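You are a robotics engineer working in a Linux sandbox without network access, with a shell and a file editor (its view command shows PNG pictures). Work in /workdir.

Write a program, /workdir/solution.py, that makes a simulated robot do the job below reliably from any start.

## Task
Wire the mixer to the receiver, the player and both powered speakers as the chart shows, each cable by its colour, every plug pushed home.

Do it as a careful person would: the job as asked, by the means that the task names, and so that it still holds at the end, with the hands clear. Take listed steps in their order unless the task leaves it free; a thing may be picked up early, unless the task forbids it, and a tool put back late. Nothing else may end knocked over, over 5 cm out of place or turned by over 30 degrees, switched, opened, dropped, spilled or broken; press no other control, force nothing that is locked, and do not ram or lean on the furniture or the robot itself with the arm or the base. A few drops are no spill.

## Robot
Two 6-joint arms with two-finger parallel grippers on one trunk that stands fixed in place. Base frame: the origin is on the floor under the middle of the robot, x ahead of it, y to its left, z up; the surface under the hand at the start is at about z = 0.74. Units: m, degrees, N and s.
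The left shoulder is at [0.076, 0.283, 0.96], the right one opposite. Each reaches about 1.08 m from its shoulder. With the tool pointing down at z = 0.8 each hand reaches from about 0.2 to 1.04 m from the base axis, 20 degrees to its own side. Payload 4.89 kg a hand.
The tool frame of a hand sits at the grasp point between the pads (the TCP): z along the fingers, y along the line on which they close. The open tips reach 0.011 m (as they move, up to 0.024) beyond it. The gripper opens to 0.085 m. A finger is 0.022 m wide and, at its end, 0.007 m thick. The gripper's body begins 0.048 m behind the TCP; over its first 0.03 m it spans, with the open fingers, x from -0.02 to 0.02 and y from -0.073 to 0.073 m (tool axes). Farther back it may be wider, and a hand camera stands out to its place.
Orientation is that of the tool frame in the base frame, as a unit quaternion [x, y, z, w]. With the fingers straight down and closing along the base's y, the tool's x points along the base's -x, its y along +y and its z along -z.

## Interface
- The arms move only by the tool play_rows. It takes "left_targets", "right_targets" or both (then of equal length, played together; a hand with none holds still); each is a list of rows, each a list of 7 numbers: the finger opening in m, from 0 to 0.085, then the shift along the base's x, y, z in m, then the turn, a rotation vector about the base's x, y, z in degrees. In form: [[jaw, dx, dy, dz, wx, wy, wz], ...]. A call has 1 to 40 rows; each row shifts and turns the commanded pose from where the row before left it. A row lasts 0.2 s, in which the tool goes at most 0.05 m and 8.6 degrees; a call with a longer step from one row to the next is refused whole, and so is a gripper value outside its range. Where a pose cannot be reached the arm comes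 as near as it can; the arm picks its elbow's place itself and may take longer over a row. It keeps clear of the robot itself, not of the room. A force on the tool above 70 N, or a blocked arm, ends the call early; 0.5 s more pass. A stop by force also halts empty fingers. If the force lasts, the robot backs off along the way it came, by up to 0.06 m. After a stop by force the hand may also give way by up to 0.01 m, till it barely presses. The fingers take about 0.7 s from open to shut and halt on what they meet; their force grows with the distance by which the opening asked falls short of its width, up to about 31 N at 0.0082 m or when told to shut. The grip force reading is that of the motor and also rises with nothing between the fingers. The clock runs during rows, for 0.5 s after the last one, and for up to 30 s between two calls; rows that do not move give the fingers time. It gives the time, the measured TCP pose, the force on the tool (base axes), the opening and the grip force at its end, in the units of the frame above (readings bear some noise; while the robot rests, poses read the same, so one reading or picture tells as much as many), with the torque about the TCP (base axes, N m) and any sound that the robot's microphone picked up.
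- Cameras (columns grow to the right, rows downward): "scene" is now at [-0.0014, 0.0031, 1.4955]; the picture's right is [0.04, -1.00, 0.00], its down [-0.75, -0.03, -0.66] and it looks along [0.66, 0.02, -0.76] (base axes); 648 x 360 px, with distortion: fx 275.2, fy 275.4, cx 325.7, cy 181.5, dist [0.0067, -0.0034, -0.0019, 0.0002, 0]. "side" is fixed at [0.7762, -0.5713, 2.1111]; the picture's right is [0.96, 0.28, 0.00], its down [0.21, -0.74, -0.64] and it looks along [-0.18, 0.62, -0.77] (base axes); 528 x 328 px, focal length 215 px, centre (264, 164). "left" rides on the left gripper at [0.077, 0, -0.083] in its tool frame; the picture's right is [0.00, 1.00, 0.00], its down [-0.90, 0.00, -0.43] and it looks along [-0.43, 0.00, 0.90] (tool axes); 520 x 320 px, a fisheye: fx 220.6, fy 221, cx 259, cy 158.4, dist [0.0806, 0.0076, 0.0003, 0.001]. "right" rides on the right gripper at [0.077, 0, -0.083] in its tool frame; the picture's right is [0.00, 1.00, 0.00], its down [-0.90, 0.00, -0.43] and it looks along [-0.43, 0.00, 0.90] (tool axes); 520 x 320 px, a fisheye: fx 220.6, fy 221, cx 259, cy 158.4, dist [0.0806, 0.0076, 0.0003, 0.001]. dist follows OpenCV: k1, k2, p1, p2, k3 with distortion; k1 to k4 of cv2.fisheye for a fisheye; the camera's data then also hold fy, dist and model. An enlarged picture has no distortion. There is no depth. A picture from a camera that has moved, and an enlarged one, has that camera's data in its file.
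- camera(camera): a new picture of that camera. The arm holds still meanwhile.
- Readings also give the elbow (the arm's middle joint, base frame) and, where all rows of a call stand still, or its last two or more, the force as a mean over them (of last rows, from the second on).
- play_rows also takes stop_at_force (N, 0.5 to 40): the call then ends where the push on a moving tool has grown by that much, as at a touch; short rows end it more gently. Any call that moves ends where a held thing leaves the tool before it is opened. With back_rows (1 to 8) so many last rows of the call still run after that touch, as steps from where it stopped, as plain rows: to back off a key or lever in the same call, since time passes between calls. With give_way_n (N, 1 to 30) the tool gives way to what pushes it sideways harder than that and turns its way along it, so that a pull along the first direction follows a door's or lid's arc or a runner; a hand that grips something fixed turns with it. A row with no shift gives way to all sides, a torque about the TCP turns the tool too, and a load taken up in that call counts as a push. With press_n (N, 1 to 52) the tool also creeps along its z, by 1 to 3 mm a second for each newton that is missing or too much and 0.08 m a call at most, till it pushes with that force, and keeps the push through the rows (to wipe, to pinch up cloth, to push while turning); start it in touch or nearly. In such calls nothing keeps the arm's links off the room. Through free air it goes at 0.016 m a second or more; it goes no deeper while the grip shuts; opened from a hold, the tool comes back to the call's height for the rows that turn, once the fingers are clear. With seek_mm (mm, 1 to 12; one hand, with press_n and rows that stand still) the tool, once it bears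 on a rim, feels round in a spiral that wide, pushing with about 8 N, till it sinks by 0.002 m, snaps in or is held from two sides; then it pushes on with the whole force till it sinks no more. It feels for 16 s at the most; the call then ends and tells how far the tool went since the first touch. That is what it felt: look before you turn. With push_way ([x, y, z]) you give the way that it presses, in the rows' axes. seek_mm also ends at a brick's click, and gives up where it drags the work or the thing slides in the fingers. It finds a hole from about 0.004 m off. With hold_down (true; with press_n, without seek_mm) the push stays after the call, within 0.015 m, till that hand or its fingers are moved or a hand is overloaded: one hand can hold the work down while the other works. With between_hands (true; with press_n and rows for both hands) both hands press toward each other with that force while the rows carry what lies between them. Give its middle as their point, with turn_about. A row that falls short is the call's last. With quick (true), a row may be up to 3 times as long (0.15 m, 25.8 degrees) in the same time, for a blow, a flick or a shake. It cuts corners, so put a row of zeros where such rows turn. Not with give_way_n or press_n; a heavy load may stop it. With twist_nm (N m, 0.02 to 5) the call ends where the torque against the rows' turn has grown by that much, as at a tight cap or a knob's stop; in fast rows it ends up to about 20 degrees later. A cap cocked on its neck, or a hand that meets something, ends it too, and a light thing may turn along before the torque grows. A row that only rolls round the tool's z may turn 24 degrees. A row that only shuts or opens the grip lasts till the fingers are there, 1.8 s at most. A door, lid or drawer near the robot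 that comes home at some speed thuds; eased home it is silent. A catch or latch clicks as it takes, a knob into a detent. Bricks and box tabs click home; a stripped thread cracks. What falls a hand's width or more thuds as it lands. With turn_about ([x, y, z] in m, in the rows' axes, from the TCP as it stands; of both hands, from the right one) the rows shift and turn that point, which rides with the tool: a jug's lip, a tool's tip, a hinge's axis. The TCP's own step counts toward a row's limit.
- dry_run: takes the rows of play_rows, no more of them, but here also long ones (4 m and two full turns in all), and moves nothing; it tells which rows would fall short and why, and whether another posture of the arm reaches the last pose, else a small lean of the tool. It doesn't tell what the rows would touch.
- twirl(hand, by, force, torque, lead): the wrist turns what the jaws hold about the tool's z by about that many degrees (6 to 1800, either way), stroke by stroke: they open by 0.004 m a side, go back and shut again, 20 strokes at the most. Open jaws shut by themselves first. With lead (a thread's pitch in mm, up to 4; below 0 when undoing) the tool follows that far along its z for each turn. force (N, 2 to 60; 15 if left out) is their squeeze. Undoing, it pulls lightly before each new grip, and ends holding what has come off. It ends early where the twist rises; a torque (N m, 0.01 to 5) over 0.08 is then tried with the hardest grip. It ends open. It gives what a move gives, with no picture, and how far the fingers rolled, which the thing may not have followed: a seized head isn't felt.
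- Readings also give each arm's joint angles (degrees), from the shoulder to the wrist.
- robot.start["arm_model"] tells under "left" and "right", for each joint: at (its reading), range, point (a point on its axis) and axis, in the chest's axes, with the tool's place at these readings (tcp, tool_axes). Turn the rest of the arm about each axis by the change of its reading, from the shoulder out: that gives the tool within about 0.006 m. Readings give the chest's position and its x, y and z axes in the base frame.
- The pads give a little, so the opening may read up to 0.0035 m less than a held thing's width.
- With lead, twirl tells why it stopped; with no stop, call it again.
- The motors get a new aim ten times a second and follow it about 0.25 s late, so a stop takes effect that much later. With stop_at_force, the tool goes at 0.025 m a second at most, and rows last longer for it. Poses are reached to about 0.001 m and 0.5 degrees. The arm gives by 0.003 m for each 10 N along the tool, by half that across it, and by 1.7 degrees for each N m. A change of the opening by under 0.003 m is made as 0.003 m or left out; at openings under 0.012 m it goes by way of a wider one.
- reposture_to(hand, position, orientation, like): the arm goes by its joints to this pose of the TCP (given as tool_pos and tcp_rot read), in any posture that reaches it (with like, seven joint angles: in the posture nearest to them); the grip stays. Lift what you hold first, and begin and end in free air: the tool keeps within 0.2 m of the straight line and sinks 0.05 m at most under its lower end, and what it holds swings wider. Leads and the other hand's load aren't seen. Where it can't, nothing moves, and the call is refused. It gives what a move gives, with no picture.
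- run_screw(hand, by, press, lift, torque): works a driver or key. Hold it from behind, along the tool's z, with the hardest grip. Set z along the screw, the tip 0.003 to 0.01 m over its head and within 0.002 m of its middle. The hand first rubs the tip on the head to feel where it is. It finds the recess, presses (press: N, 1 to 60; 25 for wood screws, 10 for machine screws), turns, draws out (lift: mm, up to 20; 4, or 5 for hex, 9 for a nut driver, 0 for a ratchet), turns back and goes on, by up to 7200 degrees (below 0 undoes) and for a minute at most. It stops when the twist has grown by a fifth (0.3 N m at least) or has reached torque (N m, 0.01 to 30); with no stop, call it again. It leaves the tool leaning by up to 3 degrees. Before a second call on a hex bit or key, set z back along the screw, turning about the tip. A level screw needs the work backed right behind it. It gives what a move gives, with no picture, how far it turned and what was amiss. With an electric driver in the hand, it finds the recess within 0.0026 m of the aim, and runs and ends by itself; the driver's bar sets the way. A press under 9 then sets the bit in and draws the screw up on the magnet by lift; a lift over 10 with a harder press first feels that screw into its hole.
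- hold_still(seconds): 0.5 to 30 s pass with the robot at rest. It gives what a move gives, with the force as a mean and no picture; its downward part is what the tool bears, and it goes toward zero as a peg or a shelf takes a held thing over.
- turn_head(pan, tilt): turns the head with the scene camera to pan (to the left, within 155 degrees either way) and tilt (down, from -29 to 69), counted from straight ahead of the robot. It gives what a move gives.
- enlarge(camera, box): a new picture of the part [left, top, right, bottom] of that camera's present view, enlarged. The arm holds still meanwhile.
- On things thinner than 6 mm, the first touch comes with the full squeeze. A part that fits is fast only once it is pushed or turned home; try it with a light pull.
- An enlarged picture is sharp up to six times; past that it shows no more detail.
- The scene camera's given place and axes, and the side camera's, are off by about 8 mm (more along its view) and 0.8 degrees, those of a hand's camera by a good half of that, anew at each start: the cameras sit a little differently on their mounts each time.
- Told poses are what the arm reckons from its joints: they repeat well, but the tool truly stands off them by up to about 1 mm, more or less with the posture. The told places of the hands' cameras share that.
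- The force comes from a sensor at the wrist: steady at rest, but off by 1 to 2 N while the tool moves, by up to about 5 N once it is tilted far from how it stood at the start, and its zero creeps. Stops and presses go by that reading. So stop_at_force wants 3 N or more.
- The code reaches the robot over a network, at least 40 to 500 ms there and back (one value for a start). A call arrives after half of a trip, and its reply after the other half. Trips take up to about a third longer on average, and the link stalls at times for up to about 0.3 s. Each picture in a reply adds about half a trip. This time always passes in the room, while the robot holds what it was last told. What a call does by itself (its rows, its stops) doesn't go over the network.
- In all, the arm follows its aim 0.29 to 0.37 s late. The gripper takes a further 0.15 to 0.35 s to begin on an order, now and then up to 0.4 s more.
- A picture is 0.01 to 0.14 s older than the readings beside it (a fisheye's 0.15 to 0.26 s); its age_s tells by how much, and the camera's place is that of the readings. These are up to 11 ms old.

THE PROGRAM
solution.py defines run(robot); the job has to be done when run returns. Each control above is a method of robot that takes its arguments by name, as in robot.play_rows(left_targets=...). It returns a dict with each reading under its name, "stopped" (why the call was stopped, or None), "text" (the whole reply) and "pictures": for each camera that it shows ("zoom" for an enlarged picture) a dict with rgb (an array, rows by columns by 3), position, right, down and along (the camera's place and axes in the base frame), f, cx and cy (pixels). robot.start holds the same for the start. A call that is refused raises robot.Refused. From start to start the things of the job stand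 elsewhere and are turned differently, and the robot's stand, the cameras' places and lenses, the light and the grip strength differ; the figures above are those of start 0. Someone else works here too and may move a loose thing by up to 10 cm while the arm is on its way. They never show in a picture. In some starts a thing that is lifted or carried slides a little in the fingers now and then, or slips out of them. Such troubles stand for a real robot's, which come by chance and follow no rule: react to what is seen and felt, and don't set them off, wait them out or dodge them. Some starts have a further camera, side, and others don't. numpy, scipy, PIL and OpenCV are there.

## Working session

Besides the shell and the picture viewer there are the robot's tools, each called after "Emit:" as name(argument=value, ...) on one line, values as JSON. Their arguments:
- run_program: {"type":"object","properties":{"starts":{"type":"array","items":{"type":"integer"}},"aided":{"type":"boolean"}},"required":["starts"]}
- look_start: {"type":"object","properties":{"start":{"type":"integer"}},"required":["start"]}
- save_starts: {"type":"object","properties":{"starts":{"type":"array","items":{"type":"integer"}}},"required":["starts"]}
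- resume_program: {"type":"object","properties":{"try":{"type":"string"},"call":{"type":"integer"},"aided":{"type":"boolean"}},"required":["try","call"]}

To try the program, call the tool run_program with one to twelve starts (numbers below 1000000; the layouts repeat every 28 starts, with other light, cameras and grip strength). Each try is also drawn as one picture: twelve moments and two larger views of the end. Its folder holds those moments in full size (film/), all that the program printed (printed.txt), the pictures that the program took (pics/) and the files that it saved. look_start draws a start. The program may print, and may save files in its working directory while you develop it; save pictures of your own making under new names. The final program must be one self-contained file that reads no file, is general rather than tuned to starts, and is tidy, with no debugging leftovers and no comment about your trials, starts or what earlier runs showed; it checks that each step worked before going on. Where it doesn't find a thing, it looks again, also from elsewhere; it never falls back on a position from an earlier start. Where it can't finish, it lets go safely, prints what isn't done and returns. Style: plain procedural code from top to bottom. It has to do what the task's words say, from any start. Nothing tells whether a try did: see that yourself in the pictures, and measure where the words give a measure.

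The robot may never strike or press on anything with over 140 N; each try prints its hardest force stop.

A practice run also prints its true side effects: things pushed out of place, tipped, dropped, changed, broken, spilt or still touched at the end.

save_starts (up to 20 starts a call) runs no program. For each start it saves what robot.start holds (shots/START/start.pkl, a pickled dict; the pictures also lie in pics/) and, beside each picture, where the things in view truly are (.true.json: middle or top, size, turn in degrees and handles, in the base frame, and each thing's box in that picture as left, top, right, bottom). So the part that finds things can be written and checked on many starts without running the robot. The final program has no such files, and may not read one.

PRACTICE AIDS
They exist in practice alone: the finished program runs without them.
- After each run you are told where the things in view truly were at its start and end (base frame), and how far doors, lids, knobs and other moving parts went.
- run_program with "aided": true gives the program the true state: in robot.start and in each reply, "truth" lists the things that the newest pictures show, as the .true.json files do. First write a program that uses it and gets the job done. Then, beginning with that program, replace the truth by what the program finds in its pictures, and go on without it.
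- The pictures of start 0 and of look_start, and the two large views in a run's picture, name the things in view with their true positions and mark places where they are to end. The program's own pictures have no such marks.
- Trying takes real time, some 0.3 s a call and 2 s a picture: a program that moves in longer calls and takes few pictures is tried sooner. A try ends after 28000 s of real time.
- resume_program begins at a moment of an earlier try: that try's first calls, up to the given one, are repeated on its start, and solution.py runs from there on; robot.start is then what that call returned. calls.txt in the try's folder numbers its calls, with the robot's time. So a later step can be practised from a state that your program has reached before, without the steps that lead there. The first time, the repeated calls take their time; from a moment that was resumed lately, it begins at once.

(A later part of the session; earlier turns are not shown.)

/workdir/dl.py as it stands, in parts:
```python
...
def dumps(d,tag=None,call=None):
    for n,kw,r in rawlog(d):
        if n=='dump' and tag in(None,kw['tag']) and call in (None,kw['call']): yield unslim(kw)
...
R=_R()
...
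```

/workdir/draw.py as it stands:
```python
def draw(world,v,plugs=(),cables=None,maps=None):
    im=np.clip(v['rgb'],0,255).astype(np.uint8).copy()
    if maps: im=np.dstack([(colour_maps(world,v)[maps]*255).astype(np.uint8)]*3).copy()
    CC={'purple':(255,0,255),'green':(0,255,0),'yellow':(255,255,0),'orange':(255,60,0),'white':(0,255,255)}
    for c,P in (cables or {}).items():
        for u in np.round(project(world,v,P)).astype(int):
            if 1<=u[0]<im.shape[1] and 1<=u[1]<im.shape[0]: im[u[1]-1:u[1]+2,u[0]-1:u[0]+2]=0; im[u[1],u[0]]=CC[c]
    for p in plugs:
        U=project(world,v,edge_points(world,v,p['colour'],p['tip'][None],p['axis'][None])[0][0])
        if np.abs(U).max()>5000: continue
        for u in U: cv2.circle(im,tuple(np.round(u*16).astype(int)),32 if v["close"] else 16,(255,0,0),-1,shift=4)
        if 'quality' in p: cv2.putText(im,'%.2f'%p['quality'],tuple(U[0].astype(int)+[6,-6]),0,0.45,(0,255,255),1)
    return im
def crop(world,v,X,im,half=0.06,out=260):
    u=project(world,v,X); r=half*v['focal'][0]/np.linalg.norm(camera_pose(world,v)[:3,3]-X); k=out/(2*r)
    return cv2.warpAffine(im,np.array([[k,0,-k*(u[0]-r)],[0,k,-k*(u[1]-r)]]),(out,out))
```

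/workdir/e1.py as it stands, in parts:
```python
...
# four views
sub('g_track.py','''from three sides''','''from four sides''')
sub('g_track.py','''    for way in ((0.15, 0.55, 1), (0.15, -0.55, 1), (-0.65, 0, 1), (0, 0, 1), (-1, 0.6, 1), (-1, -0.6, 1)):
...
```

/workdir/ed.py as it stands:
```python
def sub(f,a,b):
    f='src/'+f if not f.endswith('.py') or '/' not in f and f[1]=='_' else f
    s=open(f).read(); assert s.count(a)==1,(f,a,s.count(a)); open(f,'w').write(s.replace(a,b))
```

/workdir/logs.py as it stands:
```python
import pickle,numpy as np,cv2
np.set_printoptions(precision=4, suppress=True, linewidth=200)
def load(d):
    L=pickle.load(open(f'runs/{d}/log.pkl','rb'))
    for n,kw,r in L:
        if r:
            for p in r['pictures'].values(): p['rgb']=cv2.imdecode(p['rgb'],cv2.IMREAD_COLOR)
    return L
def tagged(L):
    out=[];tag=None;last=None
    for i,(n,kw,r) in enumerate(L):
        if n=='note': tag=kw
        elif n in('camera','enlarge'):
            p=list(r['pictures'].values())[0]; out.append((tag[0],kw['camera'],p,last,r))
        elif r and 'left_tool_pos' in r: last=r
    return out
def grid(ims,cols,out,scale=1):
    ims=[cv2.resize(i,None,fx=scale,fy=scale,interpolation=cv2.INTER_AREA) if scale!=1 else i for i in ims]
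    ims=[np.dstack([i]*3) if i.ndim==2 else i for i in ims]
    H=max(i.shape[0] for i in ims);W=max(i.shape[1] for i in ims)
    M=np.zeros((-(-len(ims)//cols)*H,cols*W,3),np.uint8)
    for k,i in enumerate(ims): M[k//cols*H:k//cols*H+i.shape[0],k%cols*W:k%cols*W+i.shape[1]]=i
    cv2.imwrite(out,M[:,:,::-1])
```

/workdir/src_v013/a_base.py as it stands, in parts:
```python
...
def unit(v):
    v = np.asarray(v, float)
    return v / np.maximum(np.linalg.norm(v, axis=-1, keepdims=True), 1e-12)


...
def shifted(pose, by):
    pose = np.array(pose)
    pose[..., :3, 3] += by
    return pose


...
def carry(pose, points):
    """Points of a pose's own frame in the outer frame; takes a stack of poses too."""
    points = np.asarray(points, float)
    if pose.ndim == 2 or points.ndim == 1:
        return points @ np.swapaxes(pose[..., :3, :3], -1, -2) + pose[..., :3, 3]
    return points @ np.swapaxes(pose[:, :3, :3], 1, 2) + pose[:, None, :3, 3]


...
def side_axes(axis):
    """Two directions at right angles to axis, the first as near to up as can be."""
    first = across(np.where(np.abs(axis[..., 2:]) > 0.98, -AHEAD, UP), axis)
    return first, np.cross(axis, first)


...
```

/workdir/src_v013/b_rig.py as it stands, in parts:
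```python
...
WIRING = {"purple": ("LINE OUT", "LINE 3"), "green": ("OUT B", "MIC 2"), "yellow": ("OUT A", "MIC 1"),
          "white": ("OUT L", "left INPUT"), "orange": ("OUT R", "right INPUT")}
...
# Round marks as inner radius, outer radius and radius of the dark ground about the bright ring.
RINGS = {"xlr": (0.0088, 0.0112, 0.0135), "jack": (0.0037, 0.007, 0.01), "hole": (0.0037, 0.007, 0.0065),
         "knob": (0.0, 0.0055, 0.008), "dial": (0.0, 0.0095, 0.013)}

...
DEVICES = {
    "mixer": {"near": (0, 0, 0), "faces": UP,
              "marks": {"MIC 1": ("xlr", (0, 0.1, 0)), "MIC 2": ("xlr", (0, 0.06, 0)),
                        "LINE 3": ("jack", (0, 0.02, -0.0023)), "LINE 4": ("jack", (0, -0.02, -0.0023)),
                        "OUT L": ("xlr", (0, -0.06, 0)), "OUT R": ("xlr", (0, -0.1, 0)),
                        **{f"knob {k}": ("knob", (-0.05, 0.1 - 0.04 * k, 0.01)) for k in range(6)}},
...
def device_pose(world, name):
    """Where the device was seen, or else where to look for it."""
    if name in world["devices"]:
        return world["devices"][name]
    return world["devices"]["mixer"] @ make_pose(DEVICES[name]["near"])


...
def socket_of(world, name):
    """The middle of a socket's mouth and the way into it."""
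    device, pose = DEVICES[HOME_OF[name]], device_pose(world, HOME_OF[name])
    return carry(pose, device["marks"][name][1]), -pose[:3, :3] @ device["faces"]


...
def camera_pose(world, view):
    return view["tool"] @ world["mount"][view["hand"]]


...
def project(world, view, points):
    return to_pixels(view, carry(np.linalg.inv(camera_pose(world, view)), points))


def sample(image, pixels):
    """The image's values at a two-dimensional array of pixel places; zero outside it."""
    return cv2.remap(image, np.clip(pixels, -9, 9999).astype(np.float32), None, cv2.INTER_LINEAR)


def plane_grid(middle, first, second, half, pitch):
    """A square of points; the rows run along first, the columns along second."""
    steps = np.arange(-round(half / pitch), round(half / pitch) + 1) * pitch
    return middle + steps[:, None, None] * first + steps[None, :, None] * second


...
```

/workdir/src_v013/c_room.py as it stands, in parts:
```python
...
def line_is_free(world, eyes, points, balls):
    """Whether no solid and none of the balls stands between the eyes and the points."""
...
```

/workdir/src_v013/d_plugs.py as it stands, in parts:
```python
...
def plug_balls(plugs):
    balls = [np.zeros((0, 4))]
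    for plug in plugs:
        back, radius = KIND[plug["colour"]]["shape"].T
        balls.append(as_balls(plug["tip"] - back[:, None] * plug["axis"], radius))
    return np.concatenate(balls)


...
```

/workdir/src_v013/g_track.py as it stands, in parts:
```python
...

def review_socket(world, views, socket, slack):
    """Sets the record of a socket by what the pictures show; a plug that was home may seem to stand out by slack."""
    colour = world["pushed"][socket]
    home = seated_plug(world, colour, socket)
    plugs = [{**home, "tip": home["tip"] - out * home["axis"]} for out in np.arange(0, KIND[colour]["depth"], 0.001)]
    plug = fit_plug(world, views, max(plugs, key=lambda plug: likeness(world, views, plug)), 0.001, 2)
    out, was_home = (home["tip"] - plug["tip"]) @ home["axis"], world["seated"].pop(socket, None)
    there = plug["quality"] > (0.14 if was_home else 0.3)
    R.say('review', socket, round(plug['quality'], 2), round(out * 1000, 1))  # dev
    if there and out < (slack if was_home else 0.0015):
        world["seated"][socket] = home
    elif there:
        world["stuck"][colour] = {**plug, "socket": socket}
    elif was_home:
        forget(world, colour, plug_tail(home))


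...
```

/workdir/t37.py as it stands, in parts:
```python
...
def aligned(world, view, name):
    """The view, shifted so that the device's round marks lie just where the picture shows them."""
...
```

```bash
cd /workdir && cat src/f_plan.py; cat rec.py; cat t37.py
```

```text
# ---------------------------------------------------------------- planning grips

WORKING_LEANS = (36, 46, 56, 66)
STANDOFF = 0.045


def plug_frame(plug):
    """The pose with its origin at the plug's tip and its z along the plug."""
    return make_pose(plug["tip"], np.stack([*side_axes(plug["axis"]), plug["axis"]], 1))


def plug_shift(old, new):
    """The shortest motion that takes one pose of a plug to another."""
    rotation = turn(np.cross(old["axis"], new["axis"]), angle_between(old["axis"], new["axis"]))
    return make_pose(new["tip"] - rotation @ old["tip"], rotation)


def seated_plug(world, colour, socket):
    mouth, way = socket_of(world, socket)
    return {"colour": colour, "tip": mouth + KIND[colour]["depth"] * way, "axis": way}


def other_cables(world, colour):
    return np.concatenate([NOTHING] + [points for other, points in world["cables"].items() if other != colour])


def clutter_near(world, colour, own):
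    """Points of the cables and loose plugs round some balls that hold a part of the cable of this colour."""
    cable = world["cables"].get(colour, NOTHING)
    points = [other_cables(world, colour), cable[gap_to_balls(as_balls(cable, 0.0), own) > 0]]
    for plug in itertools.chain(*world["plugs"].values()):
        if plug["colour"] != colour or gap_to_balls(as_balls(plug_middle(plug), 0.0), own) > 0:
            balls, (up, side) = plug_balls([plug]), side_axes(plug["axis"])
            points += [balls[:, :3] + (balls[:, 3:] - CABLE_RADIUS) * way for way in (up, side, -side)]
    points = np.concatenate(points)
    return points[gap_to_balls(as_balls(points, 0.07), own) < 0]


def caught_by_fingers(poses, jaws, points):
    """For each pose, how many of the points lie between the fingers or in their way."""
    local = carry(np.linalg.inv(poses), points)
    return np.sum((np.abs(local[..., 0]) < 0.0135) & (np.abs(local[..., 1]) < np.reshape(jaws, (-1, 1)) / 2 + 0.009)
                  & (local[..., 2] < 0.025) & (local[..., 2] > -0.05), 1)


def grips_on(world, point, axis, width, leans, clutter):
    """Grips on a round thing just behind a point of its axis, the best for each side and lean. lean is the
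    angle of the tool to the axis, bite how far the fingers reach past it, slack their play about the thing."""
    up, side = side_axes(axis)
    ways = list(itertools.product(leans, [-8, 8, *range(-180, 180, 15)]))
    depths = list(itertools.product([0.015, 0.013, 0.011, *np.arange(0.0098, width / 5, -0.0007)],
                                    (max(0.013, 0.024 - width), max(0.006, 0.016 - width))))
    lean, roll, bite, slack = np.array([way + depth for way in ways for depth in depths]).T[..., None]
    sin, cos = np.abs(np.sin(np.radians(lean))), np.cos(np.radians(lean))
    out = np.cos(np.radians(roll)) * up + np.sin(np.radians(roll)) * side
    z, x = cos * axis - sin * out, np.sign(lean) * (sin * axis + cos * out)
    end = point - 0.011 * sin * axis - (bite - 0.011 * np.abs(cos)) * out
    poses = np.tile(np.eye(4), (len(end), 1, 1))
    poses[:, :3] = np.stack([x, np.cross(z, x), z, end - tip_reach(width) * z], -1)
    jaws = width + slack[:, 0]
    cost = (0.63 * width / bite[:, 0]) ** 2 + 0.005 / slack[:, 0] + 1.5 * caught_by_fingers(poses, jaws, clutter)
    for jaw in np.unique(jaws):
        balls = place_balls(poses[jaws == jaw], np.concatenate([finger_balls(width), finger_balls(jaw)]))
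        gap = np.minimum(gap_to_solids(world, balls, table=False), gap_to_balls(balls, fixed_balls(world))).min(1)
        height = np.min(balls[..., 2] - balls[..., 3], 1) - table_height(world)
        cost[jaws == jaw] += np.where((gap > 0.001) & (height > 0.0002), 2 * ramp(gap, 0.005, 0.001), np.inf)
    best = cost.reshape(len(ways), -1).argmin(1) + np.arange(len(ways)) * len(depths)
    return [{"cost": cost[k], "pose": poses[k], "jaw": jaws[k], "lean": lean[k, 0], "width": width}
            for k in best if np.isfinite(cost[k])]


def plug_grips(world, plug, front, leans):
    """Grips on a plug that leave so much of its front free."""
    kind = KIND[plug["colour"]]
    own = as_balls(plug["tip"] - np.arange(0.02, kind["length"] + 0.02, 0.006)[:, None] * plug["axis"], 0.009)
    return grips_on(world, plug["tip"] - front * plug["axis"], plug["axis"], 2 * kind["radius"], leans,
                    clutter_near(world, plug["colour"], own))


def lead_grips(world, plug):
    """Grips on the cable behind a plug; the farther back and the less well seen, the more they cost."""
    path, grips = lead_of(world, plug), []
    gone = np.r_[0, np.cumsum(np.linalg.norm(np.diff(path, axis=0), axis=1))]
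    for along in np.arange(0.014, min(gone[-1] - 0.008, 0.24), 0.016):
        piece = np.array([np.interp(along + np.linspace(-0.02, 0.02, 9), gone, values) for values in path.T]).T
        point, axis = piece[2:-2].mean(0), unit(piece[:3].sum(0) - piece[-3:].sum(0))
        clutter = clutter_near(world, plug["colour"], as_balls(piece, 0.007))
        extra = 3 + 40 * along + 5 * np.mean(times_shown(world, piece[2:-2]) < 3)
        grips += [{**grip, "cost": grip["cost"] + extra}
                  for grip in grips_on(world, point + 0.011 * axis, axis, 2 * CABLE_RADIUS, (90, -90, 60, -120), clutter)]
    return grips


def arm_costs(world, hand, poses, jaw, ignore=None):
    """What it costs to bring the hand along its z to each pose; endless where that can't be done."""
    cost = np.zeros(len(poses))
    for stack in (poses, backed_off(poses, STANDOFF)):
        fingers, rest, angles = room_at(world, hand, stack, jaw)
        spare = solve_arm(world["arms"][hand], stack)[1]
        cost += np.where((rest > 0.004) & (fingers > -0.0005), ramp(rest, 0.012, 0.004), np.inf)
        cost += 60 * brushing(world, place_balls(stack, hand_balls(jaw)), ignore)
        cost += ramp(spare, 20, 8) + 4 * ramp(spare, 9, 2) + np.abs(angles[:, 0]) / 120
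    return cost


def within_reach(world, hand, plug, grips):
    """Those of the grips that this hand can take, with the arm's costs added, the best first."""
    plans = []
    for jaw in {grip["jaw"] for grip in grips}:
        some = [grip for grip in grips if grip["jaw"] == jaw]
        for grip, cost in zip(some, arm_costs(world, hand, np.array([grip["pose"] for grip in some]), jaw)):
            if np.isfinite(cost):
                cost += grip["cost"] + 4 * times_tried(world, grip["pose"])
                plans.append({**grip, "cost": cost, "hand": hand, "plug": plug})
    return sorted(plans, key=lambda plan: plan["cost"])


def times_tried(world, poses):
    return sum((np.linalg.norm(old[:3, 3] - poses[..., :3, 3], axis=-1) < 0.008)
               & (angle_between(old[:3, 2], poses[..., :3, 2]) < 18) for old in world["tried"])


def as_held(plan, pose):
    """The plan's plug in the frame of a tool that grips it at this pose."""
    return {**outer_plug(np.linalg.inv(pose), plan["plug"]), "width": plan["width"]}


def seat_poses(world, hand, held, socket):
    """Tool poses, all round, that hold the plug home in the socket, and what each costs."""
    home = seated_plug(world, held["colour"], socket)
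    rolls = np.array([make_pose(0, turn(UP, roll)) for roll in range(0, 360, 6)])
    poses, jaw = plug_frame(home) @ rolls @ np.linalg.inv(plug_frame(held)), held["width"] + 0.008
    poses = poses @ tilted(np.eye(4), held["tip"], LEFT, KIND[held["colour"]]["cocking"])
    sides = across(-poses[:, :3, 2], home["axis"])
    costs = arm_costs(world, hand, shifted(poses, -0.002 * home["axis"]), jaw, held["colour"])
    costs += caught_by_fingers(poses, jaw, other_cables(world, held["colour"])) / 2 + times_tried(world, poses) / 2
    for anchor in anchors(world, held["colour"]):
        costs += ramp(sides @ (anchor - home["tip"]), 0, 0.3)
    return poses, costs + angle_between(sides, side_axes(home["axis"])[0]) / 60


def winding(world, hand, start, poses):
    """A cost for rolling the hand so far on the way to each pose that the cable may wind round it."""
    rolls = solve_arm(world["arms"][hand], np.concatenate([[start], poses]))[0][:, 5]
    return 5 * ramp(np.abs(rolls[1:] - rolls[0]), 0, 260) ** 2


def plans_to_seat(world, plug, sockets):
    """Grips from which the plug can go straight into whichever of the sockets it is meant for."""
    grips, plans = plug_grips(world, plug, KIND[plug["colour"]]["depth"] + 0.004, WORKING_LEANS), []
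    for hand, lean in itertools.product(HANDS, WORKING_LEANS):
        some = within_reach(world, hand, plug, [grip for grip in grips if grip["lean"] == lean])[:3]
        for plan in some:
            seats = [seat_poses(world, hand, as_held(plan, plan["pose"]), socket) for socket in sockets]
            cost = np.mean([np.min(costs + winding(world, hand, plan["pose"], poses)) for poses, costs in seats])
            plans.append({**plan, "cost": plan["cost"] + cost + abs(lean - 48) / 15, "seat": True})
    return plans


def fold_of(plug):
    """Where the fold in the middle of a plug's cable lies if the cable runs straight from the plug."""
    return plug_tail(plug) - CABLE_LENGTH[plug["colour"]] / 2 * plug["axis"]


def resting_places(world, plug, socket):
    """The best poses of a plug on the open table from which a hand could take it to the socket, and their costs."""
    colour, kind = plug["colour"], KIND[plug["colour"]]
    spots = carry(world["devices"]["mixer"], [(x, y, kind["radius"] - MIXER_HEIGHT) for x in np.arange(-0.11, 0.14, 0.03)
                                              for y in np.arange(-0.42, 0.43, 0.03)])
    walls = gap_to_solids(world, as_balls(spots + 0.04 * UP, 0.0), table=False)
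    strain = np.max([0 * walls] + [np.linalg.norm(spots - end, axis=1) for end in anchors(world, colour)], 0)
    costs = 4 * ramp(walls, 0.1, 0.05) + 25 * np.maximum(strain / plug.get("lead", CABLE_LENGTH[colour]) - 0.55, 0)
    things = np.r_[as_balls(other_cables(world, colour), 0.0), plug_balls(itertools.chain(*world["plugs"].values()))]
    costs += 4 * ramp(gap_to_balls(as_balls(spots, 0.0), things), 0.06, 0.01)
    costs += 8 * np.linalg.norm(spots - plug_middle(plug), axis=1)
    ahead, sides = from_mixer(world, spots)[:, 0], np.sign(from_mixer(world, spots)[:, 1])
    costs += ramp(ahead, -0.05, -0.11) + 8 * ramp(ahead, 0.04, -0.11) * (from_mixer(world, plug["tip"])[0] < -0.19)
    costs += 6 * (sides != (-1 if socket in ("OUT L", "OUT R", "right INPUT") else 1))
    chosen = np.ravel([[k for k in np.argsort(costs) if walls[k] > 0.05 and sides[k] == side][:30] for side in (1, -1)])
    rests = [{"colour": colour, "axis": axis, "tip": spot + kind["middle"] * axis}
             for spot in spots[chosen] for axis in (turn(UP, k) @ AHEAD for k in range(0, 360, 20))]
    costs, frames = np.repeat(costs[chosen], 18), np.array([plug_frame(rest) for rest in rests])
    grips = plug_grips({**world, "cables": {}, "plugs": {}}, rests[0], kind["depth"] + 0.004, [56])
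    grip = {**min(grips, key=lambda grip: grip["cost"]), "plug": rests[0]}
    poses, held = frames @ np.linalg.inv(frames[0]) @ grip["pose"], as_held(grip, grip["pose"])
    ease = np.min([arm_costs(world, hand, poses, grip["jaw"], colour) + seat_poses(world, hand, held, socket)[1].min()
                   for hand in HANDS] + [np.full(len(rests), 20.0)], 0)
    costs += ndimage.convolve1d(ease.reshape(-1, 18), [0.05, 0.15, 0.6, 0.15, 0.05], mode="wrap").ravel()
    folds = np.array([fold_of(rest) for rest in rests])
    costs += 6 * np.linalg.norm((folds - fold_of(plug))[:, :2], axis=1)
    for end in anchors(world, colour):
        costs += 3 * ramp(np.linalg.norm(folds - end, axis=1) / CABLE_LENGTH[colour], 0.45, 0.85)
    lead = place_balls(frames, np.array([(0.02, 0, -back, 0.02) for back in (0.07, 0.1, 0.13, 0.16)]))
    costs += 0.5 * np.sum(gap_to_solids(world, lead) < 0, 1) + 2 * ramp(from_mixer(world, folds)[:, 0], -0.2, -0.3)
    best = np.argsort(costs)[:300]
    return frames[best], costs[best]


def rest_poses(world, hand, tool, held, places):
    """Tool poses that lay a held plug on each of the places, and what each costs. A plug that is held
    by its cable is only shifted over the table and turned about the vertical."""
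    (frames, costs), plug = places, outer_plug(tool, held)
    if held["width"] > 2 * CABLE_RADIUS:
        side = across(-tool[:3, 2], plug["axis"])
        frame = make_pose(plug["tip"], np.stack([side, np.cross(plug["axis"], side), plug["axis"]], 1))
    else:
        height = min(plug["tip"][2] + 0.01 * abs(plug["axis"][2]), plug_tail(plug)[2])
        frame = plug_frame({"tip": np.r_[plug["tip"][:2], height], "axis": across(plug["axis"], UP)})
    poses, jaw = shifted(frames @ np.linalg.inv(frame) @ tool, 0.002 * UP), held["width"] + 0.008
    poses[:, 2, 3] += np.maximum(0.002 - gap_to_solids(world, place_balls(poses, finger_balls(jaw))).min(1), 0)
    return poses, costs + arm_costs(world, hand, poses, jaw, held["colour"]) + winding(world, hand, tool, poses)


def plans_to_shift(world, plug, socket):
    """Grips, on a plug or its cable, that will do to take it to a better place."""
    leans, plans = (46, 66, 90, 114, -66, -90, -114, -134), []
    grips = [plug_grips(world, plug, KIND[plug["colour"]]["middle"] - ahead, leans)
             for ahead in (0.011, 0.02, 0.028) if "quality" in plug]
    places = resting_places(world, plug, socket)
    for hand, some in itertools.product(HANDS, [sum(grips, []), lead_grips(world, plug)]):
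        for plan in within_reach(world, hand, plug, some)[:6]:
            cost = rest_poses(world, hand, plan["pose"], as_held(plan, plan["pose"]), places)[1].min()
            cost += 1 + 2.5 * world["shifts"].count((plug["colour"], plan["width"]))
            plans.append({**plan, "cost": plan["cost"] + cost, "seat": False})
    return plans

# ---- development harness
import pickle, time, traceback
np.set_printoptions(precision=4, suppress=True, linewidth=200)
class Rec:
    def __init__(s, robot):
        s.robot=robot; s.start=robot.start; s.Refused=robot.Refused; s.log=[('start',{},s.pack(robot.start))]; s.real={}; s.t0=time.time(); s.n=0; s.world=None; s.cache={}
        s.f=open('trace.txt','w')
    def say(s,*a):
        print('[%d %.0fs]'%(s.n,s.world['reading']['time_s'] if s.world else 0),*a,file=s.f,flush=True)
    limit=2600
    def plan(s,world,p):
        if not np.isfinite(p['cost']): return s.say('NO PLAN')
        q=p['plug']; s.say('GO' if p['seat'] else 'ASIDE' if p['width']>0.006 else 'DRAG',q['colour'],'+'.join(p.get('sockets',[])).replace(' ',''),p['hand'][0].upper(),round(p['cost'],1),int(p['lean']),rig(world,q['tip']),q['axis'].round(1),p['pose'][:3,2].round(2),round(p['jaw'],3))
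    def pack(s,r):
        return {k:v for k,v in r.items() if k!='pictures'}
    def slim(s,x):
        if isinstance(x,dict):
            if 'rgb' in x:
                if 'slim' not in x: x['slim']={k:(cv2.imencode('.png',v.astype(np.uint8))[1] if k=='rgb' else v) for k,v in x.items() if k in('rgb','hand','tool','focal','centre','fisheye','scale','arms','close')}
                return x['slim']
            return {k:s.slim(v) for k,v in x.items() if k not in('robot','pictures')}
        if isinstance(x,(list,tuple)): return type(x)(s.slim(v) for v in x)
        return x
    def dump(s,tag,world,**kw): s.log.append(('dump',dict(tag=tag,call=s.n,world=s.slim(world),**s.slim(kw)),None))
    def __getattr__(s,name):
        f=getattr(s.robot,name)
        def g(**kw):
            t=time.time(); s.n+=1; r=f(**kw); e=s.real.setdefault(name,[0,0.]); e[0]+=1; e[1]+=time.time()-t
            s.log.append((name,kw,s.pack(r)))
            x=[l for l in r['text'].split('\n') if l.startswith(('heard','stopped')) or 'first touch' in l or 'short' in l]
            if x: s.say('     !',' | '.join(x).replace('; the commanded pose is now the measured one','')[:260])
            return r
        return g
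    def save(s):
        pickle.dump(s.log,open('log.pkl','wb')); print('REAL',{k:(n,round(t)) for k,(n,t) in s.real.items()},round(time.time()-s.t0),'cpu',round(time.process_time()))
_run=run
def run(robot):
    global R
    R=Rec(robot)
    try: _run(R)
    except Exception: print(traceback.format_exc()[-900:])
    finally: R.save()
def rig(world,p): return (p-world['devices']['mixer'][:3,3]).round(3)
np.set_printoptions(precision=3)
exec(open('dl.py').read()); import collections; R.quiet=True
def aligned(world, view, name):
    """The view, shifted so that the device's round marks lie just where the picture shows them."""
    pose, eye = device_pose(world, name), camera_pose(world, view)[:3, 3]
    first, second = side_axes(pose[:3, :3] @ DEVICES[name]["faces"])
    spokes = np.array([np.cos(k) * first + np.sin(k) * second for k in np.arange(32) * np.pi / 16])
    rims = np.concatenate([carry(pose, place) + RINGS[kind][1] * spokes for kind, place in DEVICES[name]["marks"].values() if kind!='knob' or KN])
    spokes = np.resize(spokes, rims.shape)
    shown = line_is_free(world, eye, rims + 0.004 * unit(eye - rims), plug_balls(world["seated"].values()))
    shifts = plane_grid(0, *side_axes(unit(pose[:3, 3] - eye)), 0.002, 0.0001).reshape(-1, 1, 3)
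    bright = np.log(view["rgb"].mean(-1) + 20)
    inner, outer = (sample(bright, project(world, view, rims + by * spokes + shifts)) for by in (-G, G))
    score = np.clip(inner - outer, -0.5, CL) @ shown
    return {**view, "tool": shifted(view["tool"], -shifts[np.argsort(score)[-8:], 0].mean(0))}
grp=lambda s:0 if s.startswith('left') else 2 if s.startswith('right') else 1
def evaluate(f,full=False):
  S=collections.defaultdict(list)
  for d,kw,o in pickle.load(open('reviews.pkl','rb')):
    D=unslim(kw); w=D['world']; V=D['views']
    for v in V: colour_maps(w,v)
    best=min(w['pushed'],key=lambda s:np.mean([np.linalg.norm(project(w,v,socket_of(w,s)[0])-260) for v in V])); A={}
    for s in w['pushed']:
        if s not in o or o[s]>6 or grp(best)!=grp(s): continue
        if HOME_OF[s] not in A: A[HOME_OF[s]]=[aligned(w,v,HOME_OF[s]) for v in V]
        out,q=f(w,A[HOME_OF[s]],s); S[s].append((out-o[s],q,o[s]))
  for s,v in S.items():
    v=np.array(v); z=v[v[:,2]==0,0]; print(s.ljust(11),'mean %.1f sd %.2f'%(np.median(z),1.48*np.median(abs(z-np.median(z)))),np.sort(z)[[0,1,-2,-1]].round(1),' '.join('%.1f(%d)'%(a+c,c) for a,b,c in sorted(v.tolist(),key=lambda x:x[0]+x[2]) if c),'minq',np.sort(v[:,1])[:2].round(2))
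def f0(w,V,s):
    review_socket({**w,'seated':dict(w['seated'])},V,s,0.006); return R.last[3],R.last[2]
KN=False;G=0.0008;CL=1.0
if __name__=='__main__': evaluate(f0)
```

```bash
cd /workdir && cat ed.py dl.py t38.py t34.py t35.py | head -150; grep -n '"dial"' src/*.py
```

```text
def sub(f,a,b):
    f='src/'+f if not f.endswith('.py') or '/' not in f and f[1]=='_' else f
    s=open(f).read(); assert s.count(a)==1,(f,a,s.count(a)); open(f,'w').write(s.replace(a,b))
import glob,pickle,sys,time
exec(compile(''.join(open(f).read() for f in sorted(glob.glob('src/*.py'))),'solution.py','exec'))
exec(open('draw.py').read())
from logs import grid
def unslim(x):
    if isinstance(x,dict) and 'seated' in x: x={'denied':[],'views':[],'tried':[],'shifts':[],'pushed':{},'stuck':{},**x}
    if isinstance(x,dict):
        if 'rgb' in x:
            return {'close':x.get('scale',0)>2700,**x,'rgb':cv2.imdecode(x['rgb'],cv2.IMREAD_COLOR).astype(np.float32)}
        return {k:unslim(v) for k,v in x.items()}
    if isinstance(x,(list,tuple)): return type(x)(unslim(v) for v in x)
    return x
def rawlog(d): return pickle.load(open((d if d.startswith('runs') else f'runs/{d}')+'/log.pkl','rb'))
def dumps(d,tag=None,call=None):
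    for n,kw,r in rawlog(d):
        if n=='dump' and tag in(None,kw['tag']) and call in (None,kw['call']): yield unslim(kw)
class _R:
    quiet=False
    def say(s,*a):
        s.last=a
        if not s.quiet: print(*a)
    def dump(s,*a,**k): pass
    def plan(s,world,p):
        if not np.isfinite(p['cost']): return print('NO PLAN')
        q=p['plug']; print('GO' if p['seat'] else 'ASIDE' if p['width']>0.006 else 'DRAG',q['colour'],'+'.join(p.get('sockets',[])).replace(' ',''),p['hand'][0].upper(),round(p['cost'],1),int(p['lean']),rig(world,q['tip']),q['axis'].round(1),p['pose'][:3,2].round(2),round(p['jaw'],3))
R=_R()
def rig(world,p): return (p-world['devices']['mixer'][:3,3]).round(3)
def world9(s):
    D=list(dumps(f'009_start{s}','survey')); w=D[-1]['world']; w['plugs']={}; w['cables']={}
    for d in D:
        C=trace_cables(w,d['views'],d['mid'],0.24)
        for c in C:
            F=[{**settled(w,p),'views':d['views']} for p in find_plugs(w,d['views'],c,C[c])]
            w['cables'][c]=np.concatenate([w['cables'].get(c,C[c][:0]),centre_line(w,d['views'],c,C[c],F)])
            w['plugs'][c]=w['plugs'].get(c,[])+F
    return w,D
# held-plug measurement against truth, and the push that followed
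from t34 import *
np.set_printoptions(precision=1)
cases=[]
for d in sorted(glob.glob('runs/01[2-9]_start*')):
    n=0; H=None; T={}
    for name,kw,r in rawlog(d):
        if name=='dump':
            if kw['tag']=='held':
                p=kw['plugs'][0]; L=KIND[p['colour']]['length']; c=p['tip']-L/2*p['axis']
                t=min([t for t in T.values() if t['name'].startswith(p['colour']) and 'plug' in t['name']],key=lambda t:np.linalg.norm(t['centre']-c),default=None)
                H=(kw,t)
            continue
        if name=='start': continue
        n+=1
        for k,t in enumerate(r.get('truth') or []): T[t['name']+str(k*('purple' in t['name']))]=t
        if name=='play_rows' and 'seek_mm' in kw and H and H[1]:
            snap='snap' in ' '.join(re.findall('heard:.*',r['text'])); cases.append((d,H[0],H[1],snap)); H=None
pickle.dump(cases,open('helds.pkl','wb'))
E=[]
for d,kw,t,snap in cases:
    p=kw['plugs'][0]; w=kw['world']; c=p['tip']-KIND[p['colour']]['length']/2*p['axis']; e=(c-t['centre'])*1000
    s=min(HOME,key=lambda s:np.linalg.norm(socket_of(w,s)[0]-p['tip'])); way=socket_of(w,s)[1]; lat=np.linalg.norm(e-(e@way)*way)
    a=angle_between(p['axis'],UP); da=min(abs(a-t.get('tilt',0)),abs(180-a-t.get('tilt',0))); E.append((lat,da,snap))
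    if lat>2.2 or da>4: print(d[5:].replace('_start','/'),kw['call'],s,'snap' if snap else 'MISS','q%.2f'%p['quality'],len(kw['views']),e,round(da))
E=np.array(E); good=(E[:,0]<=2.2)&(E[:,1]<=4); print(len(E),good.sum(),E[good,2].mean(),E[~good,2].mean())
exec(open('dl.py').read()); np.set_printoptions(precision=4,suppress=True,linewidth=200)
import glob,collections
# true home centres relative to the true rig origin
HOME={'MIC 1':('yellow male',(0.0275,.1,.8),2),'MIC 2':('green male',(.0275,.06,.8),2),'OUT L':('white female',(.0275,-.06,.8),2),'OUT R':('orange female',(.0275,-.1,.8),2),
'LINE 3':('purple',(.0273,.02,.791),2),'LINE OUT':('purple',(.17,-.083,.852),0),'OUT A':('yellow female',(.161,.0467,.7987),0),'OUT B':('green female',(.161,-.0033,.7987),0),'left INPUT':('white male',(.216,.325,.845),0),'right INPUT':('orange male',(.216,-.325,.845),0)}
def origin(w):
    m=w['devices']['mixer'][:3,3]; return np.array([round((m[0]-.0275)/.05)*.05,round((m[1]+.02)/.05)*.05-.02,0])
def outs(w,truth):
    o={}
    for s,(nm,p,ax) in HOME.items():
        for t in truth or []:
            if t['name'].startswith(nm) and 'plug' in t['name']:
                d=np.array(t['centre'])-origin(w)-p
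                if np.abs(np.delete(d,ax)).max()<0.006 and abs(d[ax])<0.014: o[s]=round((d[2] if ax==2 else -d[0])*1000)
    return o
if __name__=='__main__':
  C=collections.Counter(); rel=collections.Counter(); fin=collections.Counter()
  for d in sorted(glob.glob('runs/01[0-3]_start*')):
    n=0; w=None; cur={}; pend=None
    for name,kw,r in rawlog(d):
        if name=='dump': w=kw['world']; continue
        if name=='start' or w is None: n+=name!='start'; continue
        n+=1; o=outs(w,r.get('truth')); cur.update(o)
        if name=='play_rows' and 'press_n' in kw:
            h='left' if 'left_targets' in kw else 'right'; s=min(HOME,key=lambda s:np.linalg.norm(socket_of(w,s)[0]-0.02*socket_of(w,s)[1]-carry(tool_pose({'reading':r},h),[0,0,0.015])))
            snap='snap' in ' '.join(re.findall('heard:.*',r['text']))
            if s in o: C[snap,o[s]]+=1
  print(sorted(C.items()))
# collect review cases with true stand-out
from t34 import *
cases=[]
for d in sorted(glob.glob('runs/01[2-9]_start*')):
    w=None; cur={}; n=0
    for name,kw,r in rawlog(d):
        if name=='dump':
            w=kw['world']
            if kw['tag']=='review': cases.append((d,kw,outs(w,[t for k in cur.values() for t in k])))
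            continue
        if name=='start': continue
        T=r.get('truth') or []
        for nm in {t['name'] for t in T}: cur[nm]=[t for t in T if t['name']==nm] if nm!='purple jack plug' or sum(t['name']==nm for t in T)==2 else cur.get(nm,[])
pickle.dump(cases,open('reviews.pkl','wb')); print(len(cases))
src/b_rig.py:14:         "knob": (0.0, 0.0055, 0.008), "dial": (0.0, 0.0095, 0.013)}
```

```bash
cd /workdir && cat tr.py tr2.py; ls; ls runs 2>/dev/null | head; df -h . | tail -1
```

```text
import sys,re
for d in sys.argv[1:]:
    d='%s_start%s'%tuple(d.split('/')); out=[]; t=0
    for l in open(f'runs/{d}/trace.txt'):
        m=re.match(r'\[(\d+) (\d+)s\] *(.*)',l.rstrip())
        if not m: continue
        c,t,b=m.groups(); b=re.sub(r'(?<!\d)0\.','.',re.sub(r' +',' ',b).replace('[ ','[').replace(' ]',']'))
        w=b.split()
        if w[0]=='survey': out.append('s'); continue
        if w[0] in('gender','reached','shut','brought','direct','SEATED'): continue
        if w[0]=='face': out.append('f:'+w[-1][0]); continue
        if w[0]=='check':
            if float(w[1])<0.38: out.append('chk'+w[1])
            continue
        if w[0]=='review':
            if float(w[-2])<0.3 or float(w[-1])>2: out.append(b)
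            continue
        if w[0]=='held':
            a=float(re.search(r'\] ([\d.]+) ',b).group(1))
            if a>5 or '/' not in w[1] or min(map(float,w[1].split('/')))<0.3: out.append('h%s:%d°'%(w[1],a))
            continue
        if w[0]=='!':
            s='/'.join(re.findall('snap|pop|thud|click',' '.join(re.findall('heard:[^|]*',b))))
            for k,v in (('thing left','LEFT-TOOL'),('changed by as much','touch'),('grown','touch'),('passed its limit','FORCE'),('blocked','BLOCKED'),('out of reach','REACH')):
                if k in b: s+=' '+v+'@'+c; break
            if not s and 'first touch' not in b: s='!'+b[2:90]
            if s: out.append(s.strip())
            continue
        if w[0] in('pushed','rocked'):
            if not out[-1].startswith('snap'): out.append(b[:b.index(']')+1])
            continue
        if w[0] in('GO','ASIDE','DRAG'): out.append('\n%s %s'%(c,b[:b.rindex('[')].strip())); continue
        if b.startswith('no route'): out.append('nr'); continue
        out.append(b[:60])
    print('==',d,t+'s',open(f'runs/{d}/printed.txt').read().split('REAL')[0].strip()[-600:],' '.join(out))
# only the eventful steps
import sys,subprocess,re
for a in sys.argv[1:]:
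    out=subprocess.run(['python3','tr.py',a],capture_output=True,text=True).stdout.strip().split('\n')
    print(out[0][:110],len(out)-1,'steps')
    for l in out[1:]:
        m=re.match(r'(\d+ \w+ \w+ \S+ .*?\] \[.*?\]) ?(.*)',l); rest=m.group(2)
        x=re.sub(r'laid \[.*?\] \[.*?\] True|\bsnap\b|\bs\b|f:[mfN]|chk\.3[4-9]|touch@\d+|h\.\d+/\.\d+:[0-6]°','',rest).strip()
        if x or rest.count('touch')>1 or len(re.findall(r'\bs\b',rest))>3: print('  ',l[:420])
build.sh
dev.py
dl.py
draw.py
e1.py
e2.py
e3.py
e4.py
e5.py
e6.py
ed.py
fake.py
helds.pkl
lib0.py
logs.py
mont.py
pics
rec.py
reviews.pkl
runs
shots
solution.py
src
src_v010
src_v012
src_v013
start0
sv.py
t1.py
t10.py
t11.py
t12.py
t13.py
t14.py
t15.py
t16.py
t17.py
t18.py
t19.py
t2.py
t20.py
t21.py
t22.py
t23.py
t24.py
t25.py
t3.py
t30.py
t31.py
t32.py
t33.py
t34.py
t35.py
t36.py
t37.py
t38.py
t4.py
t5.py
t6.py
t7.py
t8.py
t9.py
t_ik.py
t_rig.py
tb.py
top.py
tr.py
tr2.py
v
w8.py
x_collect.py
x_push.py
x_survey.py
003_start0
004_start0
005_start0
006_start0
007_start0
008_start0
008_start19
008_start24
008_start8
009_start0
/dev/vda        252G  6.0G   76G   8% /
```

```bash
cd /workdir && cat > e14a.py <<'EOF'
from ed import sub
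sub('b_rig.py','''"hole": (0.0037, 0.007, 0.0065),
         "knob": (0.0, 0.0055, 0.008), "dial": (0.0, 0.0095, 0.013)}''','''"hole": (0.0037, 0.007, 0.0065),
         "knob": (0.0, 0.0055, 0.008)}''')
sub('g_track.py','''def review_socket(world, views, socket, slack):''','''def aligned(world, view, name):
    """The view, shifted so that the rims of a device's sockets lie just where the picture shows them."""
    pose, eye = device_pose(world, name), camera_pose(world, view)[:3, 3]
    first, second = side_axes(pose[:3, :3] @ DEVICES[name]["faces"])
    spokes = np.array([np.cos(k) * first + np.sin(k) * second for k in np.arange(32) * np.pi / 16])
    rims, darker = [], []
    for kind, place in DEVICES[name]["marks"].values():
        if kind != "knob":
            rims.append(carry(pose, place) + RINGS[kind][kind != "hole"] * spokes)
            darker.append(-spokes if kind == "hole" else spokes)
    rims, darker = np.concatenate(rims), np.concatenate(darker)
    shown = line_is_free(world, eye, rims + 0.004 * unit(eye - rims), plug_balls(world["seated"].values()))
    shifts = plane_grid(0, *side_axes(unit(pose[:3, 3] - eye)), 0.002, 0.0001).reshape(-1, 1, 3)
    bright = np.log(view["rgb"].mean(-1) + 20)
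    inner, outer = (sample(bright, project(world, view, rims + by * darker + shifts)) for by in (-0.0008, 0.0008))
    score = np.clip(inner - outer, -0.5, 1) @ shown - 500 * np.linalg.norm(shifts[:, 0], axis=1)
    return {**view, "tool": shifted(view["tool"], -shifts[np.argsort(score)[-8:], 0].mean(0))}


def review_socket(world, views, socket, slack):''')
EOF
python3 e14a.py && python3 - <<'EOF'
s=open('/workdir/t37.py').read()
a=s.index('def aligned'); b=s.index('grp=lambda')
open('/workdir/t39.py','w').write(s[:a]+s[b:])
EOF
cd /workdir && python3 t35.py && time python3 t39.py
```

```text
69
left INPUT  mean 0.3 sd 0.22 [0.  0.1 0.8 0.9] 0.7(1) 0.9(1) 2.2(2) minq [0.51 0.56]
LINE 3      mean -0.8 sd 0.44 [-2.2 -2.   0.   0.1] -0.6(1) minq [0.26 0.34]
LINE OUT    mean -0.8 sd 0.22 [-1.3 -1.3 -0.5 -0.2] -0.4(1) -0.3(1) -0.3(1) minq [0.44 0.45]
OUT B       mean 0.2 sd 0.15 [-0.3 -0.   0.4  0.9] 0.9(1) 1.0(1) 1.1(1) 2.6(2) 3.7(3) 4.4(4) minq [0.41 0.43]
MIC 2       mean 0.8 sd 0.37 [-0.4 -0.4  1.3  1.4] 0.4(1) 0.9(1) 1.1(1) 1.1(1) minq [0.4 0.4]
MIC 1       mean 0.1 sd 0.30 [-0.5 -0.3  0.4  0.8] 0.2(1) 0.6(1) 1.1(1) 1.4(1) 2.7(1) minq [0.36 0.41]
OUT A       mean 0.1 sd 0.30 [-0.2 -0.1  0.6  0.9] 1.1(1) minq [0.32 0.33]
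OUT L       mean 0.6 sd 0.37 [0.4 0.4 1.2 1.4] -1.0(1) -0.2(1) -0.2(1) 0.9(1) 1.5(1) 1.6(1) 1.6(1) 2.1(1) minq [0.12 0.13]
OUT R       mean -0.2 sd 0.22 [-0.4 -0.4  0.3  0.3] 0.4(1) 0.7(1) 1.0(1) minq [0.34 0.4 ]
right INPUT mean 0.0 sd 0.30 [-0.4 -0.4  0.3  0.3]  minq [0.43 0.46]
real	2m55.197s
user	2m42.049s
sys	0m1.041s
```

```bash
cd /workdir && cat > t40.py <<'EOF'
# quality of a supposed plug at empty sockets
exec(open('dl.py').read()); import collections; R.quiet=True
grp=lambda s:0 if s.startswith('left') else 2 if s.startswith('right') else 1
COL={s:c for c in WIRING for s in WIRING[c]}
S=collections.defaultdict(list)
for d in sorted(glob.glob('runs/01[0-3]_start*')):
  for D in dumps(d,'review'):
    w=D['world']; V=D['views']
    if len(w['seated'])>=9 or len(V)<2: continue
    best=min(COL,key=lambda s:np.mean([np.linalg.norm(project(w,v,socket_of(w,s)[0])-260) for v in V]))
    for s,c in COL.items():
        if grp(s)==grp(best) and s not in w['seated'] and s not in w['pushed']:
            review_socket({**w,'seated':dict(w['seated']),'pushed':{s:c},'stuck':{}},V,s,0.006); S[s].append(R.last[2])
for s,v in S.items(): print(s,np.sort(v))
EOF
time python3 t40.py
```

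```text
OUT R [0.   0.   0.   0.   0.   0.   0.   0.   0.   0.01 0.01 0.02 0.04]
OUT L [0.02 0.03 0.03]
LINE OUT [0.]
OUT A [0.]
real	0m18.747s
user	0m14.530s
sys	0m1.190s
```

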